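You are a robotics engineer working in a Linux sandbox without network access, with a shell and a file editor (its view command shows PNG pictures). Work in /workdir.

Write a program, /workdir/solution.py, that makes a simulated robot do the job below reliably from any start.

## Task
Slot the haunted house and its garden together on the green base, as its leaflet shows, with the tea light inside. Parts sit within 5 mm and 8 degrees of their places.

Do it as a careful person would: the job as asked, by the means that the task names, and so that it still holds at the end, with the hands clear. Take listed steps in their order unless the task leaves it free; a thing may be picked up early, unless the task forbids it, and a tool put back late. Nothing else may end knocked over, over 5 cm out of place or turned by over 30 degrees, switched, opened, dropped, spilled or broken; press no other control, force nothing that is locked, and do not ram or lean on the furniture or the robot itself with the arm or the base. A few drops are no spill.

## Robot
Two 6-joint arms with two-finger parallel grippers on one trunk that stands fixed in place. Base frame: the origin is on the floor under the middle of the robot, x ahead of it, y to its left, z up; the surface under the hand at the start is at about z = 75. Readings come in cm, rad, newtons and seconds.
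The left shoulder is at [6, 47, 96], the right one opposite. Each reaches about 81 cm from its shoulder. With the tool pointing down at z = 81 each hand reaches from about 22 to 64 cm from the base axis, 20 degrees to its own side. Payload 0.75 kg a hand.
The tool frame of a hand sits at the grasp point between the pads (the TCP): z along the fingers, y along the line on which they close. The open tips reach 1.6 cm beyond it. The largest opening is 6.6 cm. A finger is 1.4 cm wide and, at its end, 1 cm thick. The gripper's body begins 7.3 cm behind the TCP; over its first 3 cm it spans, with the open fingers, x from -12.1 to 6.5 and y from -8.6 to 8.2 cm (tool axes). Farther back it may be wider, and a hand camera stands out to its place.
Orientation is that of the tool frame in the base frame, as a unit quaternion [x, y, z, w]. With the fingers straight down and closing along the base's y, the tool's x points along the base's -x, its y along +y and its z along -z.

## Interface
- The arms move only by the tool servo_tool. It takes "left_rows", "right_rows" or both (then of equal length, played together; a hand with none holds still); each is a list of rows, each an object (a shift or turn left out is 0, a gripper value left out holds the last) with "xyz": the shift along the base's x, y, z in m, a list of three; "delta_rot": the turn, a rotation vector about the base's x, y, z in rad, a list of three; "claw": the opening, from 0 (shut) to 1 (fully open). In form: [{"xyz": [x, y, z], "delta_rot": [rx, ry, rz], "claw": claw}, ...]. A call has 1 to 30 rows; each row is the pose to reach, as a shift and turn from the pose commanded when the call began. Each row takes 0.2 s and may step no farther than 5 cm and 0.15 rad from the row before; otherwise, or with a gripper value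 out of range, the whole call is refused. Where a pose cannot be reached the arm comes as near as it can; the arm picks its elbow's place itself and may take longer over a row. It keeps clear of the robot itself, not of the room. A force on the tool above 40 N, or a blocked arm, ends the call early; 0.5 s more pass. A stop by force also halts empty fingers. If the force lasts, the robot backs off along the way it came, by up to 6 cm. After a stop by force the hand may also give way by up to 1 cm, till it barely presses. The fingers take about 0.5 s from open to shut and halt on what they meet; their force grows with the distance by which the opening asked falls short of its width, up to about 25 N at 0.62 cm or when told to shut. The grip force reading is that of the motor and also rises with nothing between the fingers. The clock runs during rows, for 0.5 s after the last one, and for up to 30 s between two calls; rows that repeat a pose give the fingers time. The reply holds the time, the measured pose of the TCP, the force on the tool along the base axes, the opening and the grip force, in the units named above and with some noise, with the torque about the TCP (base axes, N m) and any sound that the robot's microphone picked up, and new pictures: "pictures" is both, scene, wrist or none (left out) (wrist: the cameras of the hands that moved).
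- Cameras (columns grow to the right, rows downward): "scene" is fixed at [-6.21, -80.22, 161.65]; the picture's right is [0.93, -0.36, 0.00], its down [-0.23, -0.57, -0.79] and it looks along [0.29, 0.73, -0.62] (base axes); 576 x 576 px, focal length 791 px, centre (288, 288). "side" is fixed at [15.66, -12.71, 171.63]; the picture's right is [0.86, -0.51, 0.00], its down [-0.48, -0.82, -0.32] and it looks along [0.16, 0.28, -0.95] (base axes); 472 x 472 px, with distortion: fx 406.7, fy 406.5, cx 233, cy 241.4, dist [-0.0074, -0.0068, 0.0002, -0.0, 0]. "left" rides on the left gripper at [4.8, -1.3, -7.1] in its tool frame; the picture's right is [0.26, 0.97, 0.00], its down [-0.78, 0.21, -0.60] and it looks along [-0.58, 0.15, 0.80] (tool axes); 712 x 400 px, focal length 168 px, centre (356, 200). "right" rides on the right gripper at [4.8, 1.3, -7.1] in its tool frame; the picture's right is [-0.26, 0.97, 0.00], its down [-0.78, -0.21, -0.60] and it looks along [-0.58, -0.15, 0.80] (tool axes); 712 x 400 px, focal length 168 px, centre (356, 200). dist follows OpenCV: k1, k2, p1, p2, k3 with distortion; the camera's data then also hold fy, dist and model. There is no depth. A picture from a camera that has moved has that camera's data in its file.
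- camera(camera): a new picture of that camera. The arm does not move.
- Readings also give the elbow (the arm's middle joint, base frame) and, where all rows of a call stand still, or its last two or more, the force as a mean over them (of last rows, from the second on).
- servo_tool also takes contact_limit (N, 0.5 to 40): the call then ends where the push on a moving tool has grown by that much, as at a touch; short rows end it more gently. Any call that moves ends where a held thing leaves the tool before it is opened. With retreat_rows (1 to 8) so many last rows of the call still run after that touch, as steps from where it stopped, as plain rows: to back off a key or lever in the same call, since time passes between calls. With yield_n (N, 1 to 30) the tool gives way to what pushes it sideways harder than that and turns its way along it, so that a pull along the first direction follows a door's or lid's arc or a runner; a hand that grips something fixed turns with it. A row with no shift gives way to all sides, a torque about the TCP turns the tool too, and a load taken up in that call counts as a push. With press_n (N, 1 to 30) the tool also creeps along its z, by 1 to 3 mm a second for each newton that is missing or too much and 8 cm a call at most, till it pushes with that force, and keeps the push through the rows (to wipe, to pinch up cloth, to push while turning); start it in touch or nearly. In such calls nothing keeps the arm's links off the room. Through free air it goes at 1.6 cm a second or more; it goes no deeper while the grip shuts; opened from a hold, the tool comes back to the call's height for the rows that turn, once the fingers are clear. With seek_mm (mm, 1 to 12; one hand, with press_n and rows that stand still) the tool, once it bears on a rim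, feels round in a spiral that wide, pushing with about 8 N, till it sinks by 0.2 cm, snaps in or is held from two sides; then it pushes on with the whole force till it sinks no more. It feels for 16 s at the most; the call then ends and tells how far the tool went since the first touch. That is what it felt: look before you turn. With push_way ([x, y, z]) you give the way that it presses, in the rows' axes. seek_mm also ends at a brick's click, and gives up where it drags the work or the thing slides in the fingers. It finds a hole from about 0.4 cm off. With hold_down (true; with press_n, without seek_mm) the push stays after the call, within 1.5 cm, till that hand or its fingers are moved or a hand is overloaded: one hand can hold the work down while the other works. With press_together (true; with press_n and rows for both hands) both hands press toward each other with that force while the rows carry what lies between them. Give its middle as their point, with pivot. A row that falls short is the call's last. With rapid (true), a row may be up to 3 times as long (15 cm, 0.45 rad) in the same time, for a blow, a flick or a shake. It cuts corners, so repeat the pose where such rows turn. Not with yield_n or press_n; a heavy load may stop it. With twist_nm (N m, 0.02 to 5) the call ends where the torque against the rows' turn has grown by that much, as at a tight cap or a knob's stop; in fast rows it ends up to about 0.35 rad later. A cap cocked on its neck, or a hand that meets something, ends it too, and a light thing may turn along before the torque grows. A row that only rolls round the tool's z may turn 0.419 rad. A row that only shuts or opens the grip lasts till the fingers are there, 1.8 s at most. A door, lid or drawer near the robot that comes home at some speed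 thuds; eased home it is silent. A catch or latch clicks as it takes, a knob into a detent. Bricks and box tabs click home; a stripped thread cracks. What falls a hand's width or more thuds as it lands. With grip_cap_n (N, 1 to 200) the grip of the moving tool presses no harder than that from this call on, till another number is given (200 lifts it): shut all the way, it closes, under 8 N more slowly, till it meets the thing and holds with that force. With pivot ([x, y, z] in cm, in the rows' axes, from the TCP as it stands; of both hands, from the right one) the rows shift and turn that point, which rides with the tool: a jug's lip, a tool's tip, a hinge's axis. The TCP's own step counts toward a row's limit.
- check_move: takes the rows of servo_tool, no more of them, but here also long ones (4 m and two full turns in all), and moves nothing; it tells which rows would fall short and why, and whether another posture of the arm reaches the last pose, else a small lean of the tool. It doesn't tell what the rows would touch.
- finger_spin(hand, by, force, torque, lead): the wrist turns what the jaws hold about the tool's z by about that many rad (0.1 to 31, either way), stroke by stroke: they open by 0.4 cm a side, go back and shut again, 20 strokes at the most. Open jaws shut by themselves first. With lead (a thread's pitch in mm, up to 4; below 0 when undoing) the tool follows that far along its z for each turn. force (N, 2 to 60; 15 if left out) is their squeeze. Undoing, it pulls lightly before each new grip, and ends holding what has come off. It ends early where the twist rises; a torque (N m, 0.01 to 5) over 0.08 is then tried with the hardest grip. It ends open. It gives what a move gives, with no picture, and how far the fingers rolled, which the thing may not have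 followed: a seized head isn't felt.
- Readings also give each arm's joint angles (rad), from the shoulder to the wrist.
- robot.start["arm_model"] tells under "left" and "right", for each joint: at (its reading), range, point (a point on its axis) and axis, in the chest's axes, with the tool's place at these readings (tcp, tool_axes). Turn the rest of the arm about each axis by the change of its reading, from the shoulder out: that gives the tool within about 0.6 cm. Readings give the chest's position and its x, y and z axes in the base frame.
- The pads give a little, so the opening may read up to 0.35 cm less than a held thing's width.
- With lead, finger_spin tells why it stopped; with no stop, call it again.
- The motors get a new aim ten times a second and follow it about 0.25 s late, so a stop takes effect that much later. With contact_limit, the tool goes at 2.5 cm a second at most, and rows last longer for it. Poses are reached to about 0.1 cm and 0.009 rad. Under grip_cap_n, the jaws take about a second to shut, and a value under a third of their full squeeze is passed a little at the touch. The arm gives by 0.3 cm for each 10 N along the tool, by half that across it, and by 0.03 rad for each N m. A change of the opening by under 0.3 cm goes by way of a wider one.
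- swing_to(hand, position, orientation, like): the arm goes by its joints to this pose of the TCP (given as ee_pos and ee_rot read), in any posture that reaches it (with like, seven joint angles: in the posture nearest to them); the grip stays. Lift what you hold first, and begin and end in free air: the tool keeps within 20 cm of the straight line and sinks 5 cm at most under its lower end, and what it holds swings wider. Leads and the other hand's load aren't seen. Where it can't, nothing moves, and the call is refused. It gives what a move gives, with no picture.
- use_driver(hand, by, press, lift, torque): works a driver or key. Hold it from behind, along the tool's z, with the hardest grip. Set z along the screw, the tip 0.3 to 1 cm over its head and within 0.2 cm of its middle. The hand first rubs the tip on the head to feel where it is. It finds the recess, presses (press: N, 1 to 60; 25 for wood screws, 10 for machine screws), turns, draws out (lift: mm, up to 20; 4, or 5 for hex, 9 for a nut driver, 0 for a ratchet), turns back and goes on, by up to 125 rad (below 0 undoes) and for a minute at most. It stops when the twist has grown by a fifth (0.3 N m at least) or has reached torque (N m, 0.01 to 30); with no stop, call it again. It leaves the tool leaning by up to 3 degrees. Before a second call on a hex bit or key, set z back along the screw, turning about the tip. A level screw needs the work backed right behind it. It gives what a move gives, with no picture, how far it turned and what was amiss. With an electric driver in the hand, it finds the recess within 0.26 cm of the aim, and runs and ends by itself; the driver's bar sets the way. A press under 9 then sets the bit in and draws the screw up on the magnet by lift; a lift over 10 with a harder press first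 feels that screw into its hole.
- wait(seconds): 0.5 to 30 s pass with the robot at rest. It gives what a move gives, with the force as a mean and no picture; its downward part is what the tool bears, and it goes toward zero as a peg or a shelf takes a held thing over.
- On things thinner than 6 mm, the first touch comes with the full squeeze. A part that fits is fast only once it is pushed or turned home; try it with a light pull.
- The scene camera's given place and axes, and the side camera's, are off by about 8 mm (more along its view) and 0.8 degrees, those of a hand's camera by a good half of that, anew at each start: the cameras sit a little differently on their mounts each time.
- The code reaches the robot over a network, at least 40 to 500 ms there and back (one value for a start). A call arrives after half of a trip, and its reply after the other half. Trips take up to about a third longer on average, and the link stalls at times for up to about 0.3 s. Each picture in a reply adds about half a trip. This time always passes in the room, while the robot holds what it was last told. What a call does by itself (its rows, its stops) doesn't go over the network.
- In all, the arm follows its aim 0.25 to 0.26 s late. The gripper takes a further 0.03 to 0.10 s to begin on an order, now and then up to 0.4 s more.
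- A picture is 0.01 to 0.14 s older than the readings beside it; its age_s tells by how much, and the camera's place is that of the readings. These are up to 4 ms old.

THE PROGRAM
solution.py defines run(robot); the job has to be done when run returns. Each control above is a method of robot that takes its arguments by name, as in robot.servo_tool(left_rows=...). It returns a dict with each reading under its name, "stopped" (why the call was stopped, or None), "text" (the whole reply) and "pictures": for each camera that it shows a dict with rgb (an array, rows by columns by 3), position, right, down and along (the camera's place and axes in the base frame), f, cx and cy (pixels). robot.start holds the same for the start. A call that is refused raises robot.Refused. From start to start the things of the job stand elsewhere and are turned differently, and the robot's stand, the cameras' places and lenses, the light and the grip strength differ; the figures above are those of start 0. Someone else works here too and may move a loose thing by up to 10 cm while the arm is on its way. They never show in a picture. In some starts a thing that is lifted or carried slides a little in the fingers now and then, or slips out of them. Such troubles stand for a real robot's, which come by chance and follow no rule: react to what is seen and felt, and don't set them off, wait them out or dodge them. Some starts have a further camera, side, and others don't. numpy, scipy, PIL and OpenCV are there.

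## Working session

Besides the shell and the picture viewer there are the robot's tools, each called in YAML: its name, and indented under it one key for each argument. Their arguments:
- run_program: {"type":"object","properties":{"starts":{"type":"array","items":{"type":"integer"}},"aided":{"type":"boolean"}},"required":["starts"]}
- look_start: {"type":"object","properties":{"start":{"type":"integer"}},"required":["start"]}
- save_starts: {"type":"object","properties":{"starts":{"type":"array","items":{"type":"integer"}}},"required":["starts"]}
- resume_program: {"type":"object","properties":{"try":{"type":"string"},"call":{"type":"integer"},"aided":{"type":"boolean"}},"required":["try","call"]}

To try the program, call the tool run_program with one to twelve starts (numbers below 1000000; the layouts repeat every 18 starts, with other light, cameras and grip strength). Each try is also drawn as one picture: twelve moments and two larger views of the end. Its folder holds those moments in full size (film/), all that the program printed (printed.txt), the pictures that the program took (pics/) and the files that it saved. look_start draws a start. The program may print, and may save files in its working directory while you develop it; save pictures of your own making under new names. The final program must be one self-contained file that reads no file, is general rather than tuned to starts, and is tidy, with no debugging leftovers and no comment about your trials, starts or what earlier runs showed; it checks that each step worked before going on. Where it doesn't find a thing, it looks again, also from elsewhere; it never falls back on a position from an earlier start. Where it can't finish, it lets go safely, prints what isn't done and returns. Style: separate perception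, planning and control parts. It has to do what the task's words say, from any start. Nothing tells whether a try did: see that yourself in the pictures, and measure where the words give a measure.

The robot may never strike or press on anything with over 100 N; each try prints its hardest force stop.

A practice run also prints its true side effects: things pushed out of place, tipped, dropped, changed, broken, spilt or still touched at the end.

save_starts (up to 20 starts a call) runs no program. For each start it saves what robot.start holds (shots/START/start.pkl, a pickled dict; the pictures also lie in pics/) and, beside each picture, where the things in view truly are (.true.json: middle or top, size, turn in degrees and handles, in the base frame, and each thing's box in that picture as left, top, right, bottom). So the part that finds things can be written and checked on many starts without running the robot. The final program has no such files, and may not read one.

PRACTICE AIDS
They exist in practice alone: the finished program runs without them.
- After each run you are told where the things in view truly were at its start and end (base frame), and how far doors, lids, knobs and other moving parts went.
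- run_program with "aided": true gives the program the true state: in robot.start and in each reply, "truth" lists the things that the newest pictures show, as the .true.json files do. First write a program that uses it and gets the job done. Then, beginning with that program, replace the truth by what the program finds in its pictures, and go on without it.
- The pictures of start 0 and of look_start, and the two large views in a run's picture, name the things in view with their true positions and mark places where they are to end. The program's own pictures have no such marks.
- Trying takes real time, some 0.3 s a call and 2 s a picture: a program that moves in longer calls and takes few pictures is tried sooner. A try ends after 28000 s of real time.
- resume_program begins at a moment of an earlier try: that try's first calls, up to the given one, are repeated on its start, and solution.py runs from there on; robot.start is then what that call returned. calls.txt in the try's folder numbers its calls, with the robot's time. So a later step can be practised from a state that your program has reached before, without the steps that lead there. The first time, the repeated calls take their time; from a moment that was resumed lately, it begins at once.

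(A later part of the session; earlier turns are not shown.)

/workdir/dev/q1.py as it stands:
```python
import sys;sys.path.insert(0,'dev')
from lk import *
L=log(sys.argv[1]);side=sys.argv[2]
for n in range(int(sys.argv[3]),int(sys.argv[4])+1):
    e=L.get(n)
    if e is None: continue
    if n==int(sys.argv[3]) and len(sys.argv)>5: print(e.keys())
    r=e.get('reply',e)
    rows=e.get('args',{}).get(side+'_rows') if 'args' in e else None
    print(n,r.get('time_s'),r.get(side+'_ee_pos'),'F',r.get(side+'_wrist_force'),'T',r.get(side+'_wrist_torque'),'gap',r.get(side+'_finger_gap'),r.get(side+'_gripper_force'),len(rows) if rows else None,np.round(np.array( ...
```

```bash
cd /workdir; cat dev/src/m3*.py
```

```text
# ==================================================================================================
# Planning
# ==================================================================================================

FREE = 2.5
ROOMY, TIGHT = np.array([1.0, 1.3, 1.5]), np.array([0.35, 0.7, 0.5])
GRASP_ERROR = np.array([0.1, 0.4, 0.15])
STEEP, STEEPEST = 52.0, 66.0
UNSTEADY = ("roof", "bat")
TABLE = box(-50, 150, -150, 150, TABLE_Z - 10, TABLE_Z, HIDDEN)
UNSEEN = (box(0, 150, -150, 150, TABLE_Z, TABLE_Z + 13, HIDDEN), box(58, 150, -150, 150, TABLE_Z, 101, HIDDEN))
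ROOM_WALL = box(-100, 150, 59, 100, 0, 200, HIDDEN)
NEIGHBOURS = box(-20, 30, -60, -17, -BOARD, 3.0, HIDDEN)
GRIP_AXES = pose(yaw=90, roll=180)
HAND_DOWN = pose(yaw=180, roll=180)


class Setback(Exception):
    """A step did not work out, and the part has to be looked at afresh."""


def outline_points(solids, pitch):
    points = np.concatenate([np.r_[solid.corners, solid.edge_point] for solid in solids])
    return points[np.unique(np.round(points / pitch), axis=0, return_index=True)[1]]


FINGER_POINTS = {sign: np.r_[FINGERS[sign][0].corners, outline_points(FINGERS[sign], 1.0)] for sign in (-1, 1)}
PALM_POINTS = {side: outline_points([*PALM, CAMERA_HOUSING[side]], 1.5) for side in SIDES}
FOREARM_POINTS = outline_points([FOREARM], 3.0)


def other(side):
    return SIDES[1 - SIDES.index(side)]


def reachable(chain, tool, longest=0.98, straightest=0.3):
    """The joints for a tool pose, if they stay off their limits and off a straight elbow or wrist."""
    joints = chain.solve(tool)
    if joints is None or joints[4] < straightest or stretch(chain, tool) > longest:
        return None
    return joints if within_limits(chain, joints, 0.14) else None


def within_limits(chain, joints, margin):
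    """Whether joints keep a margin from their ends. The shoulder, which reads truest, needs less."""
    margin = margin * np.array([1, 0.2, 1, 1, 1, 1])
    return bool((joints > chain.limits[:, 0] + margin).all() and (joints < chain.limits[:, 1] - margin).all())


def stretch(chain, tool):
    """The share of the arm's length that a tool pose takes."""
    length = np.linalg.norm(chain.elbow - chain.shoulder) + np.linalg.norm(chain.wrist - chain.elbow)
    return np.linalg.norm(apply(tool @ inverse(chain.tool), chain.wrist) - chain.shoulder) / length


def from_blocks(blocks, points):
    """The least distance of points from convex blocks, each (frame's inverse, solid, margin)."""
    return min(solid.distance(apply(frame, points)).min() - margin for frame, solid, margin in blocks)


class Obstacles:
    """What one arm has to keep clear of: the ground, the robot's body and the things."""

    def __init__(self, world, side, without=None, with_other_arm=True):
        self.side, self.chain, self.error = side, world.chains[side], world.error(side)
        self.ground = [(np.eye(4), TABLE, 0.0)]
        self.ground += [(inverse(world.frame(name)), SHAPES[name].solids[0], 0.0)
                        for name in BOARDS if name in world.local]
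        self.body = [(np.eye(4), STAND, 0.0)]
        self.body += [(pose(*-chain.shoulder), solid, 0.0) for chain in world.chains.values() for solid in ARM_FOOT]
        self.blocks = [(np.eye(4), solid, 0.0) for solid in UNSEEN]
        if "leaflet" in world.local:
            self.blocks = [(inverse(world.frame("leaflet")), SHAPES["leaflet"].solids[0], 0.0),
                           (inverse(world.frame("garden rack")), NEIGHBOURS, 0.0)]
        self.blocks.append((np.eye(4), ROOM_WALL, 0.0))
        clouds = [np.zeros((1, 4))]
        for name in world.things():
            if SHAPES[name].kind != "fixture" and name != without and world.parent[name] != side:
                points = apply(world.frame(name), SHAPES[name].points)
                unsteady = name in UNSTEADY and world.parent[name] == "base" and name != SUPPORT.get(without)
                clouds.append(np.c_[points, np.full(len(points), 0.4 * unsteady)])
        self.points, self.margins = np.split(np.concatenate(clouds), [3], axis=1)
        self.tree = cKDTree(self.points)
        if with_other_arm:
            self.add_arm(world, other(side))

    def add_arm(self, world, side):
        tool = world.frame(side)
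        self.blocks += [(inverse(tool @ local), solid, 0.5) for solid, local in hand_solids(side, world.gaps[side])]
        self.blocks.append((inverse(world.chains[side].forearm(world.true_joints(side))), FOREARM, 1.5))

    def part_clearance(self, name, frame):
        points = apply(frame, SHAPES[name].points[::2])
        return min(from_blocks(self.ground + self.body + self.blocks, points),
                   self.tree.query(points, distance_upper_bound=6)[0].min())

    def from_hand(self, tool, gap, points, margins=0.0):
        """The least distance of points from the hand."""
        points = apply(inverse(tool), points)
        near = (np.abs(points - [-3, 0, -10]) < [14, 13, 16]).all(1)
        points, margins = points[near], np.broadcast_to(margins, near.shape)[near]
        return min((solid.distance(points - local[:3, 3]) - margins).min(initial=np.inf)
                   for solid, local in hand_solids(self.side, gap))

    def clearances(self, joints, gap):
        """The least distances of hand and forearm from the ground, the body and the things.

        The robot guards its body by its readings, so the hand has to be clear of it by these as well.
        """
        tool = self.chain.forward(joints)
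        hand = np.concatenate([PALM_POINTS[self.side]] +
                              [FINGER_POINTS[sign] + [0, sign * gap / 2, 0] for sign in (-1, 1)])
        arm = np.r_[apply(tool, hand), apply(self.chain.forearm(joints), FOREARM_POINTS)]
        body = from_blocks(self.body, arm)
        if body < FREE + 2:
            body = min(body, from_blocks(self.body, apply(self.chain.forward(joints - self.error), hand)))
        things = min(from_blocks(self.blocks, arm), self.from_hand(tool, gap, self.points, self.margins[:, 0]))
        return np.array([from_blocks(self.ground, arm), body, things])

    def clearance(self, joints, gap):
        return self.clearances(joints, gap).min()


class Traveller:
    """Finds ways through free air for one arm and what it holds, while its fingers go to a `gap`."""

    def __init__(self, world, side, gap=None, with_other_arm=True):
        self.chain, self.start = world.chains[side], world.true_joints(side)
        self.gaps = [world.gaps[side]] + ([gap] if gap and abs(gap - world.gaps[side]) > 0.3 else [])
        self.obstacles = Obstacles(world, side, with_other_arm=with_other_arm)
        self.load = world.held(side)
        self.grip = world.local.get(self.load)

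    def clearance(self, joints):
        least = min(self.obstacles.clearance(joints, gap) for gap in self.gaps)
        if self.load:
            least = min(least, self.obstacles.part_clearance(self.load, self.chain.forward(joints) @ self.grip))
        return least

    def raised(self, tool, height, slant=0.0):
        """The joints for a pose this much higher, drawn towards the shoulder where the reach is short."""
        inward = unit((self.chain.shoulder - tool[:3, 3]) * [1, 1, 0])
        for draw in (0, 0.05, 0.12, 0.25, 0.5, 1.0):
            lifted = moved(tool, height * (UP + slant + draw * inward))
            if stretch(self.chain, lifted) < 0.986 - 0.0012 * min(height, 10):
                joints = self.chain.solve(lifted)
                if joints is not None and within_limits(self.chain, joints, 0.1):
                    return joints
        return None

    def slant(self, tool):
        """The sideways shift for each cm of height with which hand and load rise most freely from a pose."""
        def crowding(slant):
            rises = [self.raised(tool, height, slant) for height in (1, 2, 3, 4.5, 6, 8)]
            return sum(9 if joints is None else max(1.8 - self.clearance(joints), 0) ** 2 for joints in rises)

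        backwards = tool[:3, 2] / tool[2, 2] - UP
        return min((0 * backwards, backwards / 2, backwards), key=crowding)

    def free_above(self, tool, least=0.0, slant=0.0):
        """The joints for the lowest pose above a tool pose that lies in free air, or else the freest."""
        best = (-np.inf, None)
        for height in np.arange(least, least + 17, 1.0):
            joints = self.raised(tool, height, slant)
            if joints is not None:
                best = max(best, (min(self.clearance(joints), FREE), joints), key=lambda entry: entry[0])
                if best[0] >= FREE:
                    break
        return best[1]

    def _is_clear(self, stations, needed):
        for start, end in zip(stations, stations[1:]):
            count = int(np.abs((end - start) * [60, 60, 45, 25, 25, 12]).max() / 1.5) + 2
            shares = np.random.default_rng(0).permutation(np.linspace(0, 1, count))
            if any(self.clearance(start + share * (end - start)) < needed for share in shares):
                return False
        return True

    def route(self, goal, squeeze=0.0):
        """Stations in joint space that lead to the goal, by way of higher poses or a detour if need be.

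        The way may pass things nearer than is usual by `squeeze`.
        """
        @functools.cache
        def tops(height):
            ends = self.start, goal
            found = [self.raised(tool, height - tool[2, 3]) if height > (tool := self.chain.forward(end))[2, 3]
                     else end for end in ends]
            usable = all(top is not None and self._is_clear([end, top], needed) for end, top in zip(ends, found))
            return found if usable else None

        needed = min(FREE - 0.5 - squeeze, min(map(self.clearance, (self.start, goal))) - 0.3 - squeeze / 3)
        draws = np.random.default_rng(0).standard_normal((16, 6)) * [0.3, 0.2, 0.3, 0.3, 0.3, 0.3]
        high = [0.5, 0, 0, 0.5, 0.5, 0.5] * (self.start + goal) + [0, -0.3, 1.7, 0, 0, 0]
        detours = [[parking(self.chain)], *([joints] for joints in high + draws
                                            if joints[4] > 0.3 and within_limits(self.chain, joints, 0.14))]
        for between, height in itertools.product([[], *detours], (0, 92, 97, 102, 108, 114)):
            if tops(height) and self._is_clear(stations := [tops(height)[0], *between, tops(height)[1]], needed):
                return [*stations, goal]
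        return None

    def any_route(self, goal):
        """The roomiest of the routes, down to a narrow one."""
        return next(filter(None, (self.route(goal, squeeze) for squeeze in (0.0, 0.5, 1.0))), None)


def parking(chain):
    """The joints at which an arm is out of the other's way."""
    return chain.solve(moved(HAND_DOWN, chain.shoulder + [24, -np.sign(chain.shoulder[1]) * 8, 10]))


@dataclass
class Place:
    """A pose for a part, given in a parent, and the heights over it at which the part enters a guide."""

    parent: str
    local: np.ndarray
    entries: tuple = (0.0,)
    final: bool = False

    def frame(self, world):
        return world.frame(self.parent) @ self.local


def final_place(name):
    parent = SUPPORT.get(name, "base")
    local = inverse(STEPS.get(parent, np.eye(4))) @ STEPS[name]
    return Place(parent, local, ENTRIES.get(name, (TAB_DEPTH,)), True)


class Descent:
    """The way of a held part down to a place: at a slant while it is high, and then straight.

    `aside` shifts the aim along the x and y of the place.
    """

    def __init__(self, world, name, place):
        self.world, self.name, self.place = world, name, place
        self.side, self.grip = world.parent[name], world.local[name]
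        self.clear, self.slant, self.aside = place.entries[0] + 1.0, 0.0, (0.0, 0.0)
        traveller = Traveller(world, self.side, with_other_arm=False)
        self.slant = traveller.slant(self.tool(self.clear))
        self.top = traveller.free_above(self.tool(self.clear), 1, self.slant)

    def tool(self, height):
        """The tool's pose that has the part this high over its place."""
        shift = height * UP + max(height - self.clear, 0) * self.slant
        frame = moved(self.place.frame(self.world) @ pose(*self.aside), shift)
        return frame @ inverse(self.world.local[self.name])

    def joints(self, height):
        joints = self.world.chains[self.side].solve(self.tool(height))
        if joints is None:
            raise Setback("the place is out of reach")
        return joints

    def height(self):
        return self.world.frame(self.name)[2, 3] - self.place.frame(self.world)[2, 3]

    def stray(self):
        """How far the part's lowest end stands off along the x and y of the place."""
        return (inverse(self.place.frame(self.world)) @ self.world.frame(self.side) @ self.foot())[:2, 3]

    def foot(self):
        """The part's lowest end in the tool frame."""
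        return self.world.local[self.name] @ pose(z=SHAPES[self.name].foot[1])


def pad(name):
    """The point of the tool that comes to a part's hold."""
    return TIP - 0.5 * SHAPES[name].round * UP


def hold_of(name, grip):
    _, y, z = apply(grip, pad(name))
    holds = SHAPES[name].waists if edgewise(name, grip) else SHAPES[name].pinches
    return min(holds, key=lambda hold: np.hypot(hold.y - y, hold.z - z))


def opening(name, grip, releasing=False):
    """The gap with which the fingers come to a part, or leave it."""
    width = hold_of(name, grip).width
    return min(MAX_GAP, width + ((1.8, 1.1) if width > PLY else (1.6, 0.8))[releasing])


@functools.cache
def grips(name, fallen):
    """The ways to take a part, each as a grip and a cost.

    A plate that lies flat is taken by its edges, with the lower corner of the slanting finger tips.
    """
    shape = SHAPES[name]
    if shape.kind == "plate" and fallen:
        return [(pose(0, hold.y, hold.z, pitch=sign * slope, roll=180) @
                 pose(*[0.49 * sign * np.sign(90 - slope), 0, 0] - TIP), hold.cost)
                for hold in shape.waists for sign in (-1, 1) for slope in (33, 39, 45, 51, 57, 72, 90, 108, 126)]
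    limit = 162 if shape.kind == "pumpkin" or fallen else 63 if shape.round else 45
    twists = (0, -22, 22, -44, 44, -66, 66) if shape.kind == "pumpkin" else (0,)
    return [(pose(0, hold.y, hold.z, pitch=twist, roll=tilt) @ GRIP_AXES @ pose(*-pad(name)),
             hold.cost + abs(twist) / 4)
            for hold in shape.pinches for twist in twists for tilt in range(-limit, limit + 1, 18 if twist else 9)]


def spins(name):
    """The turns about its own z that leave a part as it is."""
    return [pose(yaw=yaw) for yaw in range(0, 360, 15 if SHAPES[name].round else 180)]


def levelled(name, frame):
    """The pose of a round part, spun so that its y is level."""
    rise = frame[2, :2]
    if SHAPES[name].round and np.linalg.norm(rise) > 0.2:
        return frame @ pose(yaw=np.degrees(np.arctan2(rise[1], rise[0])))
    return frame


class Handling:
    """Rates the ways in which the arms can take a part from a pose or leave it there.

    The part has to go straight up from that pose, or come straight down to it, by `rise`. The grip that
    a hand already has on it is measured, so it needs no room for the error of a grasp.
    """

    def __init__(self, world, name, frame, taking, rise=0.0):
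        self.name, self.frame, self.chains = name, levelled(name, frame), world.chains
        self.taking, self.rise = taking, rise
        self.held, self.measured = world.parent[name] in SIDES, inverse(world.local[name])
        self.obstacles = {side: Obstacles(world, side, name, with_other_arm=False) for side in SIDES}
        self.own = apply(self.frame, SHAPES[name].points)
        self.spun, self.reached, self.rated = self.frame @ np.array(spins(name)), {}, {}

    def postures(self, side, grip):
        """The spins at which an arm reaches a grip, each with a cost that leaves out the obstacles."""
        chain, key = self.chains[side], (side, grip.tobytes())
        if key not in self.reached:
            tools, found = self.spun @ grip, []
            leans = np.degrees(np.arccos(np.clip(-tools[:, 2, 2], -1, 1)))
            for index in np.flatnonzero((leans < STEEPEST) & (np.abs(tools[:, 2, 1]) < 0.4)):
                tool, lean = tools[index], leans[index]
                if (joints := reachable(chain, tool, 0.99, 0.17)) is None:
                    continue
                length = max(stretch(chain, tool), stretch(chain, moved(tool, self.rise * UP)))
                if length < 0.997:
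                    excesses = [(lean - (STEEPEST if self.held else STEEP)) / 3,
                                (length - 0.94) / 0.03, (length - 0.98) / 0.003,
                                (joints[1] - 1.05) / 0.06, (joints[1] - 1.16) / 0.01,
                                (0.7 - joints[4]) / 0.3, (0.32 - joints[4]) / 0.04]
                    strains = [lean / 25, tool[2, 1] / 0.12, joints[5] / 3.5, *np.maximum(excesses, 0)]
                    found.append((np.square(strains).sum(), joints, self.spun[index]))
            self.reached[key] = sorted(found, key=lambda entry: entry[0])
        return self.reached[key]

    def best(self, side, grip):
        """The least cost of a grip, and the part's pose with the spin that gives it."""
        key, best = (side, grip.tobytes()), (np.inf, None)
        if key not in self.rated:
            for cost, joints, frame in self.postures(side, grip):
                if cost < best[0]:
                    cost += self._crowding(side, joints, frame, grip, best[0] - cost)
                    best = min(best, (cost, frame), key=lambda entry: entry[0])
            self.rated[key] = best
        return self.rated[key]

    def _crowding(self, side, joints, frame, grip, bound):
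        """The cost of the tightest spots on the way straight up from a grip."""
        obstacles, least, cost = self.obstacles[side], np.full(3, np.inf), 0.0
        tool, gap = frame @ grip, opening(self.name, grip, not self.taking)
        away = -tool[:3, 2] if edgewise(self.name, grip) else UP
        spared = GRASP_ERROR * (self.held and np.allclose(grip, self.measured))
        for height in (0, 1.5, 3.5, 6, 9):
            joints = self.chains[side].solve(moved(tool, height * UP)) if height else joints
            if joints is None:
                return cost if height > max(self.rise, 3.5) else np.inf
            least = np.minimum(least, obstacles.clearances(joints, gap) + spared)
            if least.min() < -0.1 or obstacles.from_hand(moved(tool, height * away), gap, self.own) < 0.03:
                return np.inf
            cost = ([2, 8, 5] * np.maximum(ROOMY - least, 0) ** 2 + 30 * np.maximum(TIGHT - least, 0)).sum()
            if cost > bound:
                break
        return cost


def best_leg(source, target, choices, limit=np.inf):
    """The cheapest of the (side, grip, cost) choices that suits both ends, as (cost, side, grip).

    Where none is cheaper than the limit, that is returned, with no side and no grip.
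    """
    ends, bounds, best = [end for end in (source, target) if end], [], (limit, None, None)
    for side, grip, cost in choices:
        if cost < limit and all(end.postures(side, grip) for end in ends):
            bounds.append((cost + sum(end.postures(side, grip)[0][0] for end in ends), side, grip, cost))
    for bound, side, grip, cost in sorted(bounds, key=lambda entry: entry[0]):
        if bound < best[0]:
            for end in ends:
                cost += end.best(side, grip)[0] if cost < best[0] else 0
            best = min(best, (cost, side, grip), key=lambda entry: entry[0])
    return best


def spare_slots(world, name):
    """Free slots or holes of the base in which a part can stand for a while."""
    shape = SHAPES[name]
    half, lowest = shape.foot
    places = {"plate": [Place("base", pose(x, y, -TAB_DEPTH - lowest), (TAB_DEPTH,))
                        for x, y, length in sorted(SLOTS["base"], key=lambda slot: -slot[2]) if length >= half],
              "pumpkin": [Place("base", pose(x, y), (PEG,)) for x, y in HOLES["base"]]}.get(shape.kind, [])
    obstacles = Obstacles(world, SIDES[0], name, with_other_arm=False)
    return [place for place in places
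            if obstacles.tree.query(apply(place.frame(world), shape.points))[0].min() > 0.8]


def spare_ground(world, name, boards=BOARDS):
    """Free, even spots on the boards where a part can lie for a while."""
    shape, found = SHAPES[name], []
    obstacles = Obstacles(world, SIDES[0], name, with_other_arm=False)
    support = 2.0 if shape.round else shape.radius - 1.5
    for board in boards:
        half_x, half_y = SHAPES[board].corners.max(0)[:2] - support - 0.5
        pits = [(x, y + along) for x, y, half in SLOTS[board] for along in np.linspace(-half, half, 7)]
        pits += [*HOLES[board], *([(3, 0), *arc(3, 0, 2)] if board == "base" else [])]
        for spot in itertools.product(np.arange(-half_x, half_x, 1.0), np.arange(-half_y, half_y, 1.0)):
            centre = apply(world.frame(board), [*spot, 1.5])
            room = obstacles.tree.query(centre)[0] - shape.radius
            if room > 2.4 and (not shape.round or np.linalg.norm(np.subtract(pits, spot), axis=1).min() > 1.9):
                far = max(np.linalg.norm(centre - world.chains[side].shoulder) for side in SIDES)
                found.append((far - 2 * min(room, 5), board, spot, centre))
    kept = []
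    for _, board, spot, centre in sorted(found, key=lambda entry: entry[0]):
        if len(kept) < 5 and all(np.linalg.norm(centre - entry[2]) > 6 for entry in kept):
            kept.append((board, spot, centre))
    tips = {"pumpkin": shape.rests[1:3], "plate": (90,)}.get(shape.kind, shape.rests[:1 + tipped(world.frame(name))])
    rests = [resting(shape, tip, yaw) for tip in tips for yaw in (range(0, 360, 90) if tip else (0,))]
    finger_room = 0.3 * (shape.kind == "plate")
    return [Place(board, pose(*spot, finger_room) @ rest) for board, spot, _ in kept for rest in rests]


def above_free_spot(world, name):
    """Joints from which a held part can be lowered on to a free spot just as it hangs, or None."""
    side, shape = world.parent[name], SHAPES[name]
    traveller = Traveller(world, side, with_other_arm=False)
    bottom = np.r_[world.centre(name)[:2], apply(world.frame(name), shape.corners)[:, 2].min()]
    for place in spare_ground(world, name):
        tool = moved(world.frame(side), apply(place.frame(world), shape.centre) - bottom)
        joints = reachable(traveller.chain, tool)
        if joints is not None and traveller.obstacles.clearance(joints, MAX_GAP) > 0:
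            return traveller.free_above(tool, 2)
    return None


@dataclass
class Transfer:
    """One arm takes a part from `source` with a grip and leaves it at a place."""

    cost: float
    side: str
    grip: np.ndarray
    source: np.ndarray
    place: Place


RELAY_COST = 7.0
JAM_COST = 20.0
STRANDED = 40.0


def built_up(world, name):
    """A copy of the world in which the steps before that of a part are done."""
    later = world.copy()
    for part in itertools.takewhile(lambda part: part != name, STEPS):
        later.put(part, "base", STEPS[part], SEATED)
    return later


def plan_transfer(world, name, failed=(), jammed=(), later=None):
    """The next move of a part: to its final place or, where no grip serves both ends, to a spare one.

    Grips like the `failed` (side, grip) cost more, and so do the places at which the part, held as it is,
    has `jammed`. Given a `later` world, the part is set aside on a rack.
    """
    def surcharge(side, grip):
        return 3 * sum(side == hand and np.abs(to_twist(inverse(grip) @ tried) / spread(1, 12)).max() < 1
                       for hand, tried in failed)

    def toll(place):
        return JAM_COST * sum(np.linalg.norm((place.frame(world) - jam.frame(world))[:3, 3]) < 1 for jam in jammed)

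    def choices(frame):
        return [(side, grip, cost + surcharge(side, grip))
                for side in SIDES for grip, cost in grips(name, tipped(frame))]

    def stops():
        if not later:
            yield from ((place, RELAY_COST) for place in spare_slots(world, name))
        if SHAPES[name].kind != "plate" or tipped(world.frame(name)):
            yield from ((place, RELAY_COST + 4) for place in spare_ground(world, name, BOARDS[bool(later):]))

    holder = world.parent[name] if world.parent[name] in SIDES else None
    first = [(holder, inverse(world.local[name]), 0)] if holder else choices(world.frame(name))
    source = None if holder else Handling(world, name, world.frame(name), True)
    final = final_place(name)
    goal = Handling(later or world, name, final.frame(later or world), False, final.entries[0])
    direct = [(side, grip, cost + toll(final)) for side, grip, cost in first]
    best = (np.inf,) * 5 if later else (*best_leg(source, goal, direct), goal, final)
    for place, detour in stops():
        if best[0] < detour + 4:
            break
        stop, detour = Handling(world, name, place.frame(world), True), detour + toll(place)
        cost, side, grip = best_leg(source, stop, first, best[0] - detour - 2)
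        if side and (holder or mismatch(SHAPES[name], stop.frame, source.frame) > 1):
            onward = Handling(later, name, place.frame(world), True) if later else stop
            second = choices(onward.frame)
            from_above = [(hand, way, price + angle_between(way[:3, 2], -UP) / 3) for hand, way, price in second]
            rest, last, _ = best_leg(onward, goal, second, best[0] - detour - cost)
            cost += detour + (rest if last else STRANDED + best_leg(onward, None, from_above)[0])
            best = min(best, (cost, side, grip, stop, place), key=lambda option: option[0])
    cost, side, grip, target, place = best
    if not np.isfinite(cost):
        return None
    local = inverse(world.frame(place.parent)) @ target.best(side, grip)[1]
    return Transfer(cost, side, grip, source and source.best(side, grip)[1], replace(place, local=local))


def hemmed_in(world, name):
    """Whether a part had better be set aside before the others go up round it."""
    later = built_up(world, name)
    left = plan_transfer(later, name)
    if left and left.cost < 25:
        return False
    aside = plan_transfer(world, name, later=later)
    return bool(aside) and (not left or aside.cost + 5 < left.cost)


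def sight_line(side):
    """A frame at a hand's camera whose z points at the part of the picture that the fingers leave free."""
    return pose(*CAMERA_MOUNT[side][:3, 3], pitch=-12)


def viewpoints(world, side, target, obstacles, elevations=(25, 42, 60), distances=(17, 22, 29)):
    """For each direction, the nearest reachable and free pose from which a camera looks at a point."""
    for elevation, azimuth in itertools.product(elevations, range(0, 360, 30)):
        for distance, spin in itertools.product(distances, (180, 0, 90, -90)):
            sight = pose(*target, yaw=azimuth, pitch=-90 - elevation) @ pose(z=-distance, yaw=spin)
            tool = sight @ inverse(sight_line(side))
            joints = reachable(world.chains[side], tool)
            if (joints is not None and abs(joints[3]) < 1.4 and stretch(world.chains[side], tool) < 0.96 and
                    obstacles.clearance(joints, MAX_GAP) > FREE + 0.7):
                yield joints
                break


def blur_left(world, side, joints, name):
    """How uncertain a part's corners would still be after a look from these joints."""
    twin = world.supposing(side, joints)
    twin.gaps[side] = MAX_GAP
    edges = visible_edges(twin, View(twin, side), name)
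    weight = edges.weight * np.where(edges.known.all(1), 1, 0.5)
    weight *= min(1.0, INDEPENDENT_EDGES / (weight.sum() + 1e-9))
    shape = SHAPES[name]
    carry = adjoint(pose(*shape.centre))
    prior = carry @ np.diag(spread((0.3 if shape.round else 0.1, 0.3, 0.3), 4) ** 2) @ carry.T
    after = np.linalg.inv(np.linalg.inv(prior) + (edges.rows.T * weight) @ edges.rows / EDGE_NOISE ** 2)
    corners = shape.corners * [0, 0, 1] if shape.round else shape.corners
    pull = np.concatenate([np.broadcast_to(np.eye(3), (len(corners), 3, 3)), -skew(corners)], axis=2)
    return np.sqrt(np.einsum("nij,jk,nik->", pull, after, pull) / len(corners))


def best_viewpoints(world, side, name, obstacles):
    """Joints from which an arm can look at a part, the most telling first."""
    target, now = world.centre(name), world.true_joints(side)
    found = list(viewpoints(world, side, target, obstacles))
    if world.gaps[side] > MAX_GAP - 0.5 and obstacles.clearance(now, MAX_GAP) > FREE:
        found.append(now)
    return sorted(found, key=lambda joints: blur_left(world, side, joints, name) + 0.008 * np.abs(joints - now).max())


def search_viewpoint(world, side, spot, taken, distances):
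    """Joints from which an arm looks closely down at a spot, away from the camera places already taken."""
    chain, now = world.chains[side], world.true_joints(side)

    def cost(joints):
        camera = apply(chain.forward(joints), CAMERA_MOUNT[side][:3, 3])
        apart = min([np.linalg.norm(camera - place) for place in taken] + [14])
        return np.abs(joints - now).max() - apart / 3 + np.linalg.norm(camera - spot) / 3

    obstacles = Obstacles(world, side, with_other_arm=False)
    return min(viewpoints(world, side, spot, obstacles, (45, 60, 75), distances), key=cost, default=None)
```

```bash
cd /workdir; sed -n 351,420p runs/048_start127/trace.txt | cut -c1-230; grep -nE "take|put|^grave" runs/048_start127/trace.txt | tail -30 | cut -c1-200
```

```text
[469 1162s] ===== gravestone 
[469 1162s] take gravestone left lean 36 pinch [0. 0. 2.] at [46.16 -9.15 76.48] tilt 0 -> base True
[472 1176s]    look l: base (14, 0.88) F (70, 0.85)  in base [  5.66 -20.23   0.03] [ 0.01 -0.    7.27] 
[473 1178s]     settle 1 calls -> 0.5 [-0.11 -0.13 -0.01] [ 0.18 -0.33  0.04]
[474 1180s]     line True asked [-0.12 -0.07 -2.34] got [-0.25 -0.   -2.41] force [-2.4, 2.5, 2.2] gap 1.9
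[476 1182s]     settle 2 calls -> 0.7 [-0.07  0.08 -0.05] [ 0.11 -0.04 -0.06]
[477 1184s]   grip -> 0.38 gap 0.38 force 0.1
[479 1186s]    STOP stopped in row 2 (left hand): the force on the tool passed its limit at 40 N (the readings are from after the 
[479 1186s]   grip -> 0.00 gap 0.24 force 3.1
[481 1188s]    STOP stopped in row 4 (left hand): the held thing left the tool; the commanded pose is now the measured one
[481 1188s]     line False asked [0.  0.  1.6] got [ 0.06 -0.11  0.55] force [6.1, -7.9, 0.2] gap 0.29
[482 1189s]    STOP stopped in row 2 (left hand): the held thing left the tool; the commanded pose is now the measured one
[482 1189s]     line False asked [-0.06  0.11  1.45] got [ 0.01  0.2  -0.2 ] force [1.5, -0.8, 1.3] gap 0.27
[483 1191s]    STOP stopped in row 6 (left hand): the held thing left the tool; the commanded pose is now the measured one
[483 1191s]     line False asked [-0.06 -0.1   2.05] got [-0.07  0.22  0.17] force [-1.0, 2.1, 1.1] gap 0.31
[484 1193s]     line True asked [ 0.   -0.31  2.28] got [ 0.03 -0.27  1.49] force [0.4, 0.2, -3.6] gap 0.19
[486 1195s]    look l: base (0, 0.0) F (39, 0.2)  in base [  6.2  -20.27   5.15] [ 0.11 -0.48  7.35] tip [-0.01 -0.11  2.62] lean 36 False 
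[486 1195s] put gravestone left base True [-2.8 10.   0. ]
[490 1211s]    look r: base (610, 0.84) F (42, 0.1) | l: base (475, 0.8) F (73, 0.09)  in base [-3.16  9.92  4.99] [-1.06  0.83  0.04] tip [-0.01 -0.11  2.62] lean 36 False 
[492 1217s]     settle 2 calls -> 0.4 [ 0.01 -0.01 -0.04] [-0.26  0.29 -0.15]
[493 1218s]    look l: base (562, 0.82) F (69, 0.04)  in base [-2.68  9.93  1.35] [ 0.19 -0.84 -0.02] tip [-0.01 -0.11  2.62] lean 36 False 
[493 1218s]     settle 0 calls -> 0.7 [0.09 0.01 0.14] [-0.36  0.17  0.02]
[494 1221s]     dip True asked 0.45 got [-0.26  0.06 -0.37] force [-1.5, 1.6, 0.9]
[497 1224s]     settle 3 calls -> 0.4 [ 0.05 -0.04  0.06] [-0.79  0.27  0.33]
[497 1224s]   enter -> gravestone e 1.0 aside [0. 0.] h 0.92 off [ 0.1  -0.07] F -3.1
[501 1229s]   lower gravestone floor None force 8.0: 0.67(2) 0.14(1) -0.30(2) -0.92(2)
[502 1230s]    look r: base (608, 0.85) F (24, 0.08) | l: base (529, 0.81) F (33, 0.08)  in base [-2.82 10.11 -0.95] [ 0.97 -0.26 -0.04] tip [-0.01 -0.11  2.62] lean 36 False 
[502 1230s]   sits -> False h -0.95 [0.95 1.  ] [-0.02  0.11 -0.95]
[505 1238s]    look r: base (650, 0.84) F (41, 0.16) | l: base (573, 0.82) F (74, 0.03)  in base [-2.37  9.96  2.24] [ 1.07 -0.57  0.18] tip [-0.01 -0.11  2.62] lean 36 False 
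[507 1243s]     settle 2 calls -> 0.8 [0.08 0.06 0.05] [-0.9  -0.8   0.44]
[508 1244s]     dip True asked 0.55 got [-0.12  0.16 -0.57] force [-0.9, 1.4, 0.8]
[508 1244s]     settle 0 calls -> 0.3 [ 0.   -0.06  0.  ] [-1.26 -0.8   0.29]
[508 1244s]   enter -> gravestone e 1.0 aside [ 0.01 -0.06] h 0.88 off [ 0.05 -0.08] F 0.8
[512 1248s]   lower gravestone floor None force 9.0: 0.28(1) -0.13(2) -0.61(2) -1.19(1)
[513 1249s]    look r: base (614, 0.84) F (16, 0.35) | l: base (543, 0.81) F (44, 0.05)  in base [-3.26  9.86 -1.14] [ 0.83  1.35 -0.57] tip [-0.01 -0.11  2.62] lean 36 False 
[513 1249s]   sits -> False h -1.14 [1.23 1.69] [-0.46 -0.14 -1.14]
[516 1257s]    look r: base (650, 0.84) F (44, 0.18) | l: base (513, 0.81) F (75, 0.03)  in base [-3.48  9.78  2.01] [ 0.59  1.81 -0.67] tip [-0.01 -0.11  2.62] lean 36 False 
[517 1261s]     settle 1 calls -> 0.6 [0.13 0.09 0.23] [-0.07 -0.04  0.12]
[519 1263s]     settle 2 calls -> 0.6 [-0.02  0.07  0.05] [-0.04  0.25 -0.05]
[520 1264s]    look l: base (582, 0.81) F (83, 0.03)  in base [-2.41  9.9   1.45] [-0.18 -0.82  0.19] tip [-0.01 -0.11  2.62] lean 36 False 
[525 1272s]     settle 5 calls -> 1.3 [-0.15  0.04 -0.11] [-0.66  0.61 -0.19]
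[526 1274s]     dip True asked 0.71 got [-0.57  0.07 -1.16] force [-2.4, 1.0, 1.8]
[526 1274s]   enter -> gravestone e 1.0 aside [ 0.12 -0.02] h 0.45 off [0.38 0.01] F 1.8
[530 1278s]   lower gravestone floor None force 10.0: 0.26(1) -0.11(3) -0.56(2) -0.99(2)
[531 1279s]    look r: base (637, 0.85) F (16, 0.31) | l: base (541, 0.8) F (34, 0.09)  in base [-2.89  9.76 -1.01] [ 0.69 -0.06 -0.02] tip [-0.01 -0.11  2.62] lean 36 False [('r', 'first side wall', (63, 0.33))]
[531 1279s]   sits -> False h -1.01 [1.04 0.69] [-0.09 -0.24 -1.01]
[534 1287s]    look r: base (643, 0.84) F (39, 0.12) | l: base (555, 0.82) F (68, 0.07)  in base [-2.56  9.68  2.41] [ 0.51 -1.16 -0.33] tip [-0.01 -0.11  2.62] lean 36 False [('r', 'first side wall', (64, 0.33))]
[535 1291s]     settle 1 calls -> 1.0 [ 0.06 -0.06 -0.01] [ 0.08 -0.13 -0.1 ]
[536 1292s]    look l: base (590, 0.81) F (74, 0.03)  in base [-2.34  9.97  1.46] [-0.34 -0.44  0.09] tip [-0.01 -0.11  2.62] lean 36 False 
[536 1292s]     settle 0 calls -> 0.8 [0.07 0.02 0.04] [ 0.18 -0.23 -0.1 ]
[537 1296s]     dip True asked 0.56 got [-0.05  0.02 -0.39] force [-2.2, 0.9, 2.0]
[537 1296s]     settle 0 calls -> 0.8 [-0.11  0.07  0.  ] [ 0.25  0.04 -0.2 ]
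[537 1296s]   enter -> gravestone e 1.0 aside [0.31 0.03] h 1.07 off [-0.06  0.04] F 2.0
[541 1300s]   lower gravestone floor None force 11.0: 0.37(2) -0.03(2) -0.51(1) -0.92(2)
[542 1302s]    look r: base (664, 0.84) F (26, 0.05) | l: base (551, 0.81) F (40, 0.01)  in base [-2.46 10.05 -0.92] [-0.31  0.35  0.49] tip [-0.01 -0.11  2.62] lean 36 False [('r', 'first side wall', (64, 0.3))]
[542 1302s]   sits -> False h -0.93 [0.99 0.68] [ 0.34  0.05 -0.92]
[545 1309s]    look r: base (669, 0.85) F (39, 0.21) | l: base (570, 0.81) F (65, 0.05)  in base [-2.52 10.05  1.96] [-0.2   0.56  0.35] tip [-0.01 -0.11  2.62] lean 36 False 
[546 1314s]     settle 1 calls -> 0.9 [-0.08 -0.02 -0.04] [ 0.13 -1.2   0.27]
[547 1316s]     dip True asked 0.64 got [-0.27 -0.   -0.71] force [-3.1, 1.0, 1.7]
[547 1316s]     settle 0 calls -> 0.5 [-0.01  0.1   0.  ] [ 0.39 -1.23  0.8 ]
[547 1316s]   enter -> gravestone e 1.0 aside [-0.06  0.02] h 0.83 off [0.04 0.07] F 1.7
[551 1320s]   lower gravestone floor None force 12.0: 0.40(2) -0.11(2) -0.65(2) -1.10(1)
[552 1321s]    look r: base (661, 0.85) F (25, 0.13) | l: base (527, 0.81) F (31, 0.08)  in base [-3.15 10.01 -1.11] [-0.43  1.7  -0.24] tip [-0.01 -0.11  2.62] lean 36 False 
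[552 1321s]   sits -> False h -1.11 [1.16 1.77] [-0.35  0.01 -1.11]
gravestone: it does not go in
[556 1330s]    look l: base (519, 0.82) F (75, 0.08)  in base [-3.14 10.16  4.11] [0.04 2.   0.27] tip [-0.01 -0.11  2.62] lean 36 False 
[556 1330s] put gravestone left base False [-7.4  7.8 -0. ]
[556 1330s] park right
[562 1350s]    look r: base (446, 0.85) F (32, 0.25) | l: base (515, 0.79) F (67, 0.01)  in base [-7.65  7.8   3.75] [-0.31  0.14 -0.23] tip [-0.01 -0.11  2.62] lean 36 False [('l', 'rear wall', (46, 0.31))]
[566 1359s]     settle 4 calls -> 1.0 [ 0.09 -0.13  0.21] [-0.64 -0.29 -0.41]
156:[202 538s] put first side wall left base True [ 3. -4. -0.]
177:[239 604s] take second side wall left lean 0 pinch [0.  0.  4.7] at [44.58 35.24 75.44] tilt 0 -> base True
186:[250 626s] put second side wall left base True [3. 4. 0.]
206:[281 673s] take roof left lean 18 pinch [0.   0.   0.74] at [59.49 15.92 79.94] tilt 0 -> base True
216:[293 694s] put roof left base True [ 3.  -0.  10.4]
232:[311 725s] take bat right lean 45 pinch [0.  1.4 1.7] at [ 46.24 -17.14  75.59] tilt 0 -> roof True
241:[327 754s] put bat right roof True [0.   0.   0.41]
260:[357 806s] take forked tree right lean 18 pinch [0.   1.75 6.3 ] at [54.56 -9.03 76.44] tilt 0 -> base False
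269:[370 829s] put forked tree right base False [-7.4 -7.8  0. ]
283:[387 868s] take forked tree left lean 9 pinch [0.  0.  3.4] at [34.61  4.64 76.37] tilt 0 -> base True
293:[400 896s] put forked tree left base True [ 4.3 10.  -0. ]
352:[469 1162s] take gravestone left lean 36 pinch [0. 0. 2.] at [46.16 -9.15 76.48] tilt 0 -> base True
368:[486 1195s] put gravestone left base True [-2.8 10.   0. ]
415:gravestone: it does not go in
417:[556 1330s] put gravestone left base False [-7.4  7.8 -0. ]
467:gravestone: it does not go in
469:[651 1495s] put gravestone left base False [ 4.3 10.  -0. ]
522:gravestone: it does not go in
524:[726 1633s] put gravestone left base False [-7.4 -0.   0. ]
576:gravestone: it does not go in
578:[802 1773s] put gravestone left base True [-2.8 10.   0. ]
628:gravestone: it does not go in
630:[888 1931s] put gravestone left base False [-7.4  7.8  0. ]
654:gravestone: it has turned in the fingers
656:gravestone: no way was found to put it down
658:gravestone: no way was found to put it down
660:gravestone: no way was found to put it down
662:gravestone: no way was found to put it down
664:gravestone: no way was found to put it down
666:gravestone: no way was found to put it down
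```

```bash
cd /workdir; python3 dev/q1.py 048.127 left 474 486 2>&1 | cut -c1-330 | tail -14; python3 dev/lk.py 048.127 472,486,490,502 2 full 1 2>&1 | tail -5; cat dev/src/m4*.py
```

```text
474 1180.2 [45.74, -9.22, 80.24] F [-2.4, 2.5, 2.2] T [0.03, 0.04, 0.03] gap 1.9 0.1 5 [-0.28  0.19 -2.83] 
475 1181.2 [45.7, -9.32, 79.95] F [2.1, -2.3, 0.8] T [0.06, 0.02, 0.03] gap 1.9 0.1 1 [ 0.12 -0.06  0.05] 
476 1182.2 [45.78, -9.09, 80.09] F [-3.0, 5.0, -0.6] T [-0.07, -0.06, -0.01] gap 1.9 0.1 1 [ 0.2  -0.09  0.64] 
477 1183.5 [45.79, -9.08, 80.08] F [-0.9, 1.3, 0.1] T [0.01, 0.05, -0.05] gap 0.38 0.1 2 [0 0 0] 
478 1184.5 [45.82, -9.23, 80.68] F [-5.3, 6.6, 0.6] T [-0.02, -0.06, -0.03] gap 0.38 0.0 1 [0.15 0.04 0.54] 
479 1185.5 [46.07, -9.35, 80.84] F [0.9, -1.6, 0.1] T [0.05, 0.06, -0.03] gap 0.24 3.1 2 [0 0 0] stopped in row 2 (left hand): the force on the tool passed its limit a
480 1186.5 [46.07, -9.35, 80.81] F [-3.9, 4.6, -0.8] T [0.05, 0.17, 0.01] gap 0.25 3.3 1 [ 0.29 -0.08  0.24] 
481 1188.1 [46.01, -9.65, 81.38] F [6.1, -7.9, 0.2] T [-0.01, -0.02, 0.05] gap 0.29 3.5 4 [ 0.17 -0.18  2.7 ] stopped in row 4 (left hand): the held thing left the tool; the comman
482 1189.1 [46.09, -9.37, 81.27] F [1.5, -0.8, 1.3] T [0.06, 0.09, -0.06] gap 0.27 3.0 4 [0.16 0.26 2.1 ] stopped in row 2 (left hand): the held thing left the tool; the comman
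483 1191.0 [46.17, -9.12, 81.43] F [-1.0, 2.1, 1.1] T [0.07, 0.11, -0.06] gap 0.31 2.1 6 [-0.08 -0.11  2.7 ] stopped in row 6 (left hand): the held thing left the tool; the comman
484 1192.9 [46.08, -9.22, 83.02] F [0.4, 0.2, -3.6] T [-0.02, -0.12, -0.06] gap 0.19 0.1 6 [-0.14 -0.69  3.42] 
485 1194.3 [46.16, -9.5, 85.59] F [-1.3, 3.4, -1.5] T [-0.02, 0.0, -0.01] gap 0.19 0.0 2 [0.01 0.08 1.96] 
486 1195.2 [46.24, -9.5, 86.08] F [-3.4, 3.7, -1.8] T [-0.06, -0.08, -0.02] gap 0.19 0.1 1 [0 0 0] 


# ==================================================================================================
# Control
# ==================================================================================================

DEAD_BAND = np.array([4.6, 13.0, 6.2, 2.6, 2.3, 5.3]) / 1000
SCATTER = np.array([2.2, 2.5, 3.0, 2.2, 2.6, 3.2]) / 1000
ENCODER_STEP = 0.00153
ROW_SHIFT, ROW_TURN, ROWS_PER_CALL = 3.5, 0.125, 21
STIFFNESS = 12.0
HARDEST_PUSH, FREE_PULL = 13.0, 5.5


class Arms:
    """Moves the arms through joint angles, and takes up the play of each joint as it reverses.

    `aim` holds the readings at which an arm would rest if nothing touched it, and `play` how far each
    joint's command stands off that.
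    """

    def __init__(self, robot, world):
        self.robot, self.world, self.reply = robot, world, robot.start
        self.aim = dict(world.joints)
        self.play = {side: np.zeros(6) for side in SIDES}
        self.knocks = 0

    def _call(self, **arguments):
        try:
            self.reply = self.robot.servo_tool(**arguments)
        except self.robot.Refused as refusal:
            raise Setback(f"a move was refused ({refusal})") from refusal
        self.world.read(self.reply)
        return self.reply

    def pictures(self, sides):
        """Views of the hands' cameras, with the arms at rest."""
        reply = self._call(pictures="wrist", **{side + "_rows": [{"xyz": [0, 0, 0]}] for side in sides})
        self.world.age()
        return [View(self.world, side, reply["pictures"][side]) for side in sides]

    def push(self, side):
        """The force in N with which a hand presses down, the joints' friction included."""
        return self.reply[side + "_wrist_force"][2]

    def grip(self, side, gap):
        self._call(**{side + "_rows": [{"xyz": [0, 0, 0], "claw": gap / MAX_GAP}] * 2})

    def shut(self, side, width):
        """Shuts the fingers on a thing. A plate is first eased into their middle, as a snatch can wedge it."""
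        if width <= PLY:
            self.grip(side, width + 0.08)
            self.relax(side)
        self.grip(side, 0)
        self.relax(side)

    def _send(self, side, commands, gap=None, **options):
        """Plays commanded joints, from the present ones on. Returns whether nothing stopped the arm."""
        chain, tools = self.world.chains[side], []
        for last, command in zip(commands, commands[1:]):
            step = to_twist(inverse(chain.forward(last)) @ chain.forward(command))
            count = int(max(np.linalg.norm(step[:3]) / 4.2, np.linalg.norm(step[3:]) / 0.14)) + 1
            tools += [chain.forward(joints) for joints in np.linspace(last, command, count + 1)[1:]]
        origin = chain.forward(commands[0])
        for first in range(0, len(tools), ROWS_PER_CALL):
            batch = tools[first:first + ROWS_PER_CALL]
            rows = [{"xyz": list((tool - origin)[:3, 3] / 100),
                     "delta_rot": list(to_twist(tool @ inverse(origin))[3:])} for tool in batch]
            if gap is not None:
                rows[0]["claw"] = gap / MAX_GAP
            if self._call(**{side + "_rows": rows}, **options)["stopped"]:
                return False
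            origin = batch[-1]
        return True

    def follow(self, side, path, gap=None, pressing=False, **options):
        """Takes an arm through true joints, one for each row. Returns whether nothing stopped it.

        When pressing, the arm is taken to stand off its aim by contact rather than by friction.
        """
        before, play = self.world.joints[side], self.play[side]
        aim = self.aim[side] if pressing else before
        commands = [aim + play]
        for joints in path - self.world.error(side):
            moving = np.abs(joints - aim) > 0.45 * ENCODER_STEP
            play = np.where(moving, np.sign(joints - aim) * DEAD_BAND, play)
            aim = np.where(moving, joints, aim)
            commands.append(aim + play)
        done = self._send(side, commands, gap, **options)
        after = self.world.joints[side]
        if not pressing:
            stuck = np.abs(after - before) < 1.5 * ENCODER_STEP
            play = np.where(stuck, np.clip(commands[-1] - after, -DEAD_BAND, DEAD_BAND), play)
        self.aim[side] = aim if pressing and done and "short by" not in self.reply["text"] else after
        self.play[side] = play if done else np.zeros(6)
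        return done

    def relax(self, side):
        """Takes the push off an arm, so that nothing springs when the fingers open."""
        self._send(side, [self.aim[side] + self.play[side], self.world.joints[side]])
        self.aim[side], self.play[side] = self.world.joints[side], np.zeros(6)

    def travel(self, side, stations, gap=None):
        """Goes through stations in joint space at an even pace, and ends gently."""
        chain, last, path = self.world.chains[side], self.world.true_joints(side), []
        for station in stations:
            tools = [chain.forward(joints) for joints in np.linspace(last, station, 25)]
            steps = np.array([to_twist(inverse(first) @ second) for first, second in zip(tools, tools[1:])])
            rows = 24 * (np.linalg.norm(steps.reshape(-1, 2, 3), axis=2) / [ROW_SHIFT, ROW_TURN]).max()
            if rows > 0.02:
                path += list(np.linspace(last, station, int(rows) + 2)[1:])
            last = station
        path = path or [last]
        if len(path) > 2:
            path.insert(-1, 0.3 * path[-2] + 0.7 * path[-1])
        for rows in (path, [last]):
            if not self.follow(side, rows, gap):
                self.knocks += "left the tool" not in self.reply["stopped"]
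                break
            if (miss := np.linalg.norm(self.miss(side, chain.forward(last))[:3])) < 2.5 or miss > 5:
                return miss < 2.5
        return False

    def line(self, side, tool, pace=1.0, pressing=False, **options):
        """Moves the tool straight to a pose, by `pace` cm a row."""
        chain = self.world.chains[side]
        start = chain.forward(self.aim[side] + self.world.error(side)) if pressing else self.world.frame(side)
        step = to_twist(inverse(start) @ tool)
        count = int(max(np.linalg.norm(step[:3]) / pace, np.linalg.norm(step[3:]) / 0.06)) + 1
        path = [chain.solve(start @ from_twist(step * share)) for share in np.linspace(0, 1, count + 1)[1:]]
        return all(joints is not None for joints in path) and self.follow(side, path, None, pressing, **options)

    def touch_down(self, side, most, force):
        """Lowers the tool in short steps, by so much at most, till it presses with about this force."""
        start = self.world.frame(side)
        for depth in np.arange(0.2, most + 0.1, 0.2):
            if self.push(side) < force:
                self.line(side, moved(start, -depth * UP), pressing=True)

    def draw_out(self, side, height, may_rock):
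        """Lifts what a hand grips by about a height and, if it may, rocks it edgeways while it binds.

        Returns whether it rose; if not, the hand is back where it was.
        """
        start, lift, aside = self.world.frame(side), height, 0.0
        for _ in range(6):
            self.line(side, moved(start, lift * UP + aside * np.cross(UP, start[:3, 1])), 0.4, pressing=True)
            if self.world.frame(side)[2, 3] > start[2, 3] + 0.55 * height:
                return True
            if self.push(side) > -FREE_PULL:
                lift += 0.4
            elif may_rock:
                aside = -aside or 0.4
            else:
                break
        self.line(side, start, 0.4, pressing=True)
        return False

    def miss(self, side, tool, about=np.eye(4)):
        """The twist that is left to a tool pose, in a frame that rides with the tool."""
        return to_twist(inverse(self.world.frame(side) @ about) @ tool @ about)

    def dip(self, side, depth, **options):
        """Lowers the tool by the shoulder alone, so that no other joint adds its scatter."""
        return self.follow(side, [self.world.chains[side].swung(self.world.true_joints(side), -depth)], **options)

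    def _correction(self, side, miss, effect):
        """The turns that best remove a miss, given that each joint that moves adds some scatter."""
        options = []
        for chosen in itertools.product((0, 1), repeat=6):
            used = effect * chosen
            turns = np.linalg.solve(used.T @ used + np.eye(6) / 0.15 ** 2, used.T @ miss)
            scatter = SCATTER * np.where(turns * self.play[side] < 0, 1.4, 1)
            options.append((((used @ turns - miss) ** 2).sum() + ((used * scatter) ** 2).sum(), turns))
        return min(options, key=lambda option: option[0])[1]

    def settle(self, side, tool, about, tolerance, tries=4, dipping=False):
        """Corrects by the joint readings. Returns the miss that is left, in units of the tolerance.

        Before dipping, a miss along the arc of the shoulder counts by its height alone.
        """
        world = self.world
        for attempt in range(tries + 1):
            miss, scale = self.miss(side, tool, about), np.diag(1 / tolerance)
            effect = adjoint(inverse(world.frame(side) @ about)) @ world.chains[side].twists(world.true_joints(side))
            if dipping:
                scale[:, 2] -= (np.arange(6) != 2) * effect[:, 1] / effect[2, 1] / tolerance
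            left = np.abs(scale @ miss).max()
            if attempt and self.push(side) > HARDEST_PUSH:
                self.relax(side)
                return np.inf
            if left < 1 or attempt == tries:
                return left
            if np.linalg.norm(miss[:3]) > 0.8 or np.linalg.norm(miss[3:]) > 0.1:
                self.line(side, tool, 0.7)
            else:
                turns = self._correction(side, scale @ miss, scale @ effect)
                if not turns.any():
                    return left
                self.follow(side, [world.true_joints(side) + turns])
```

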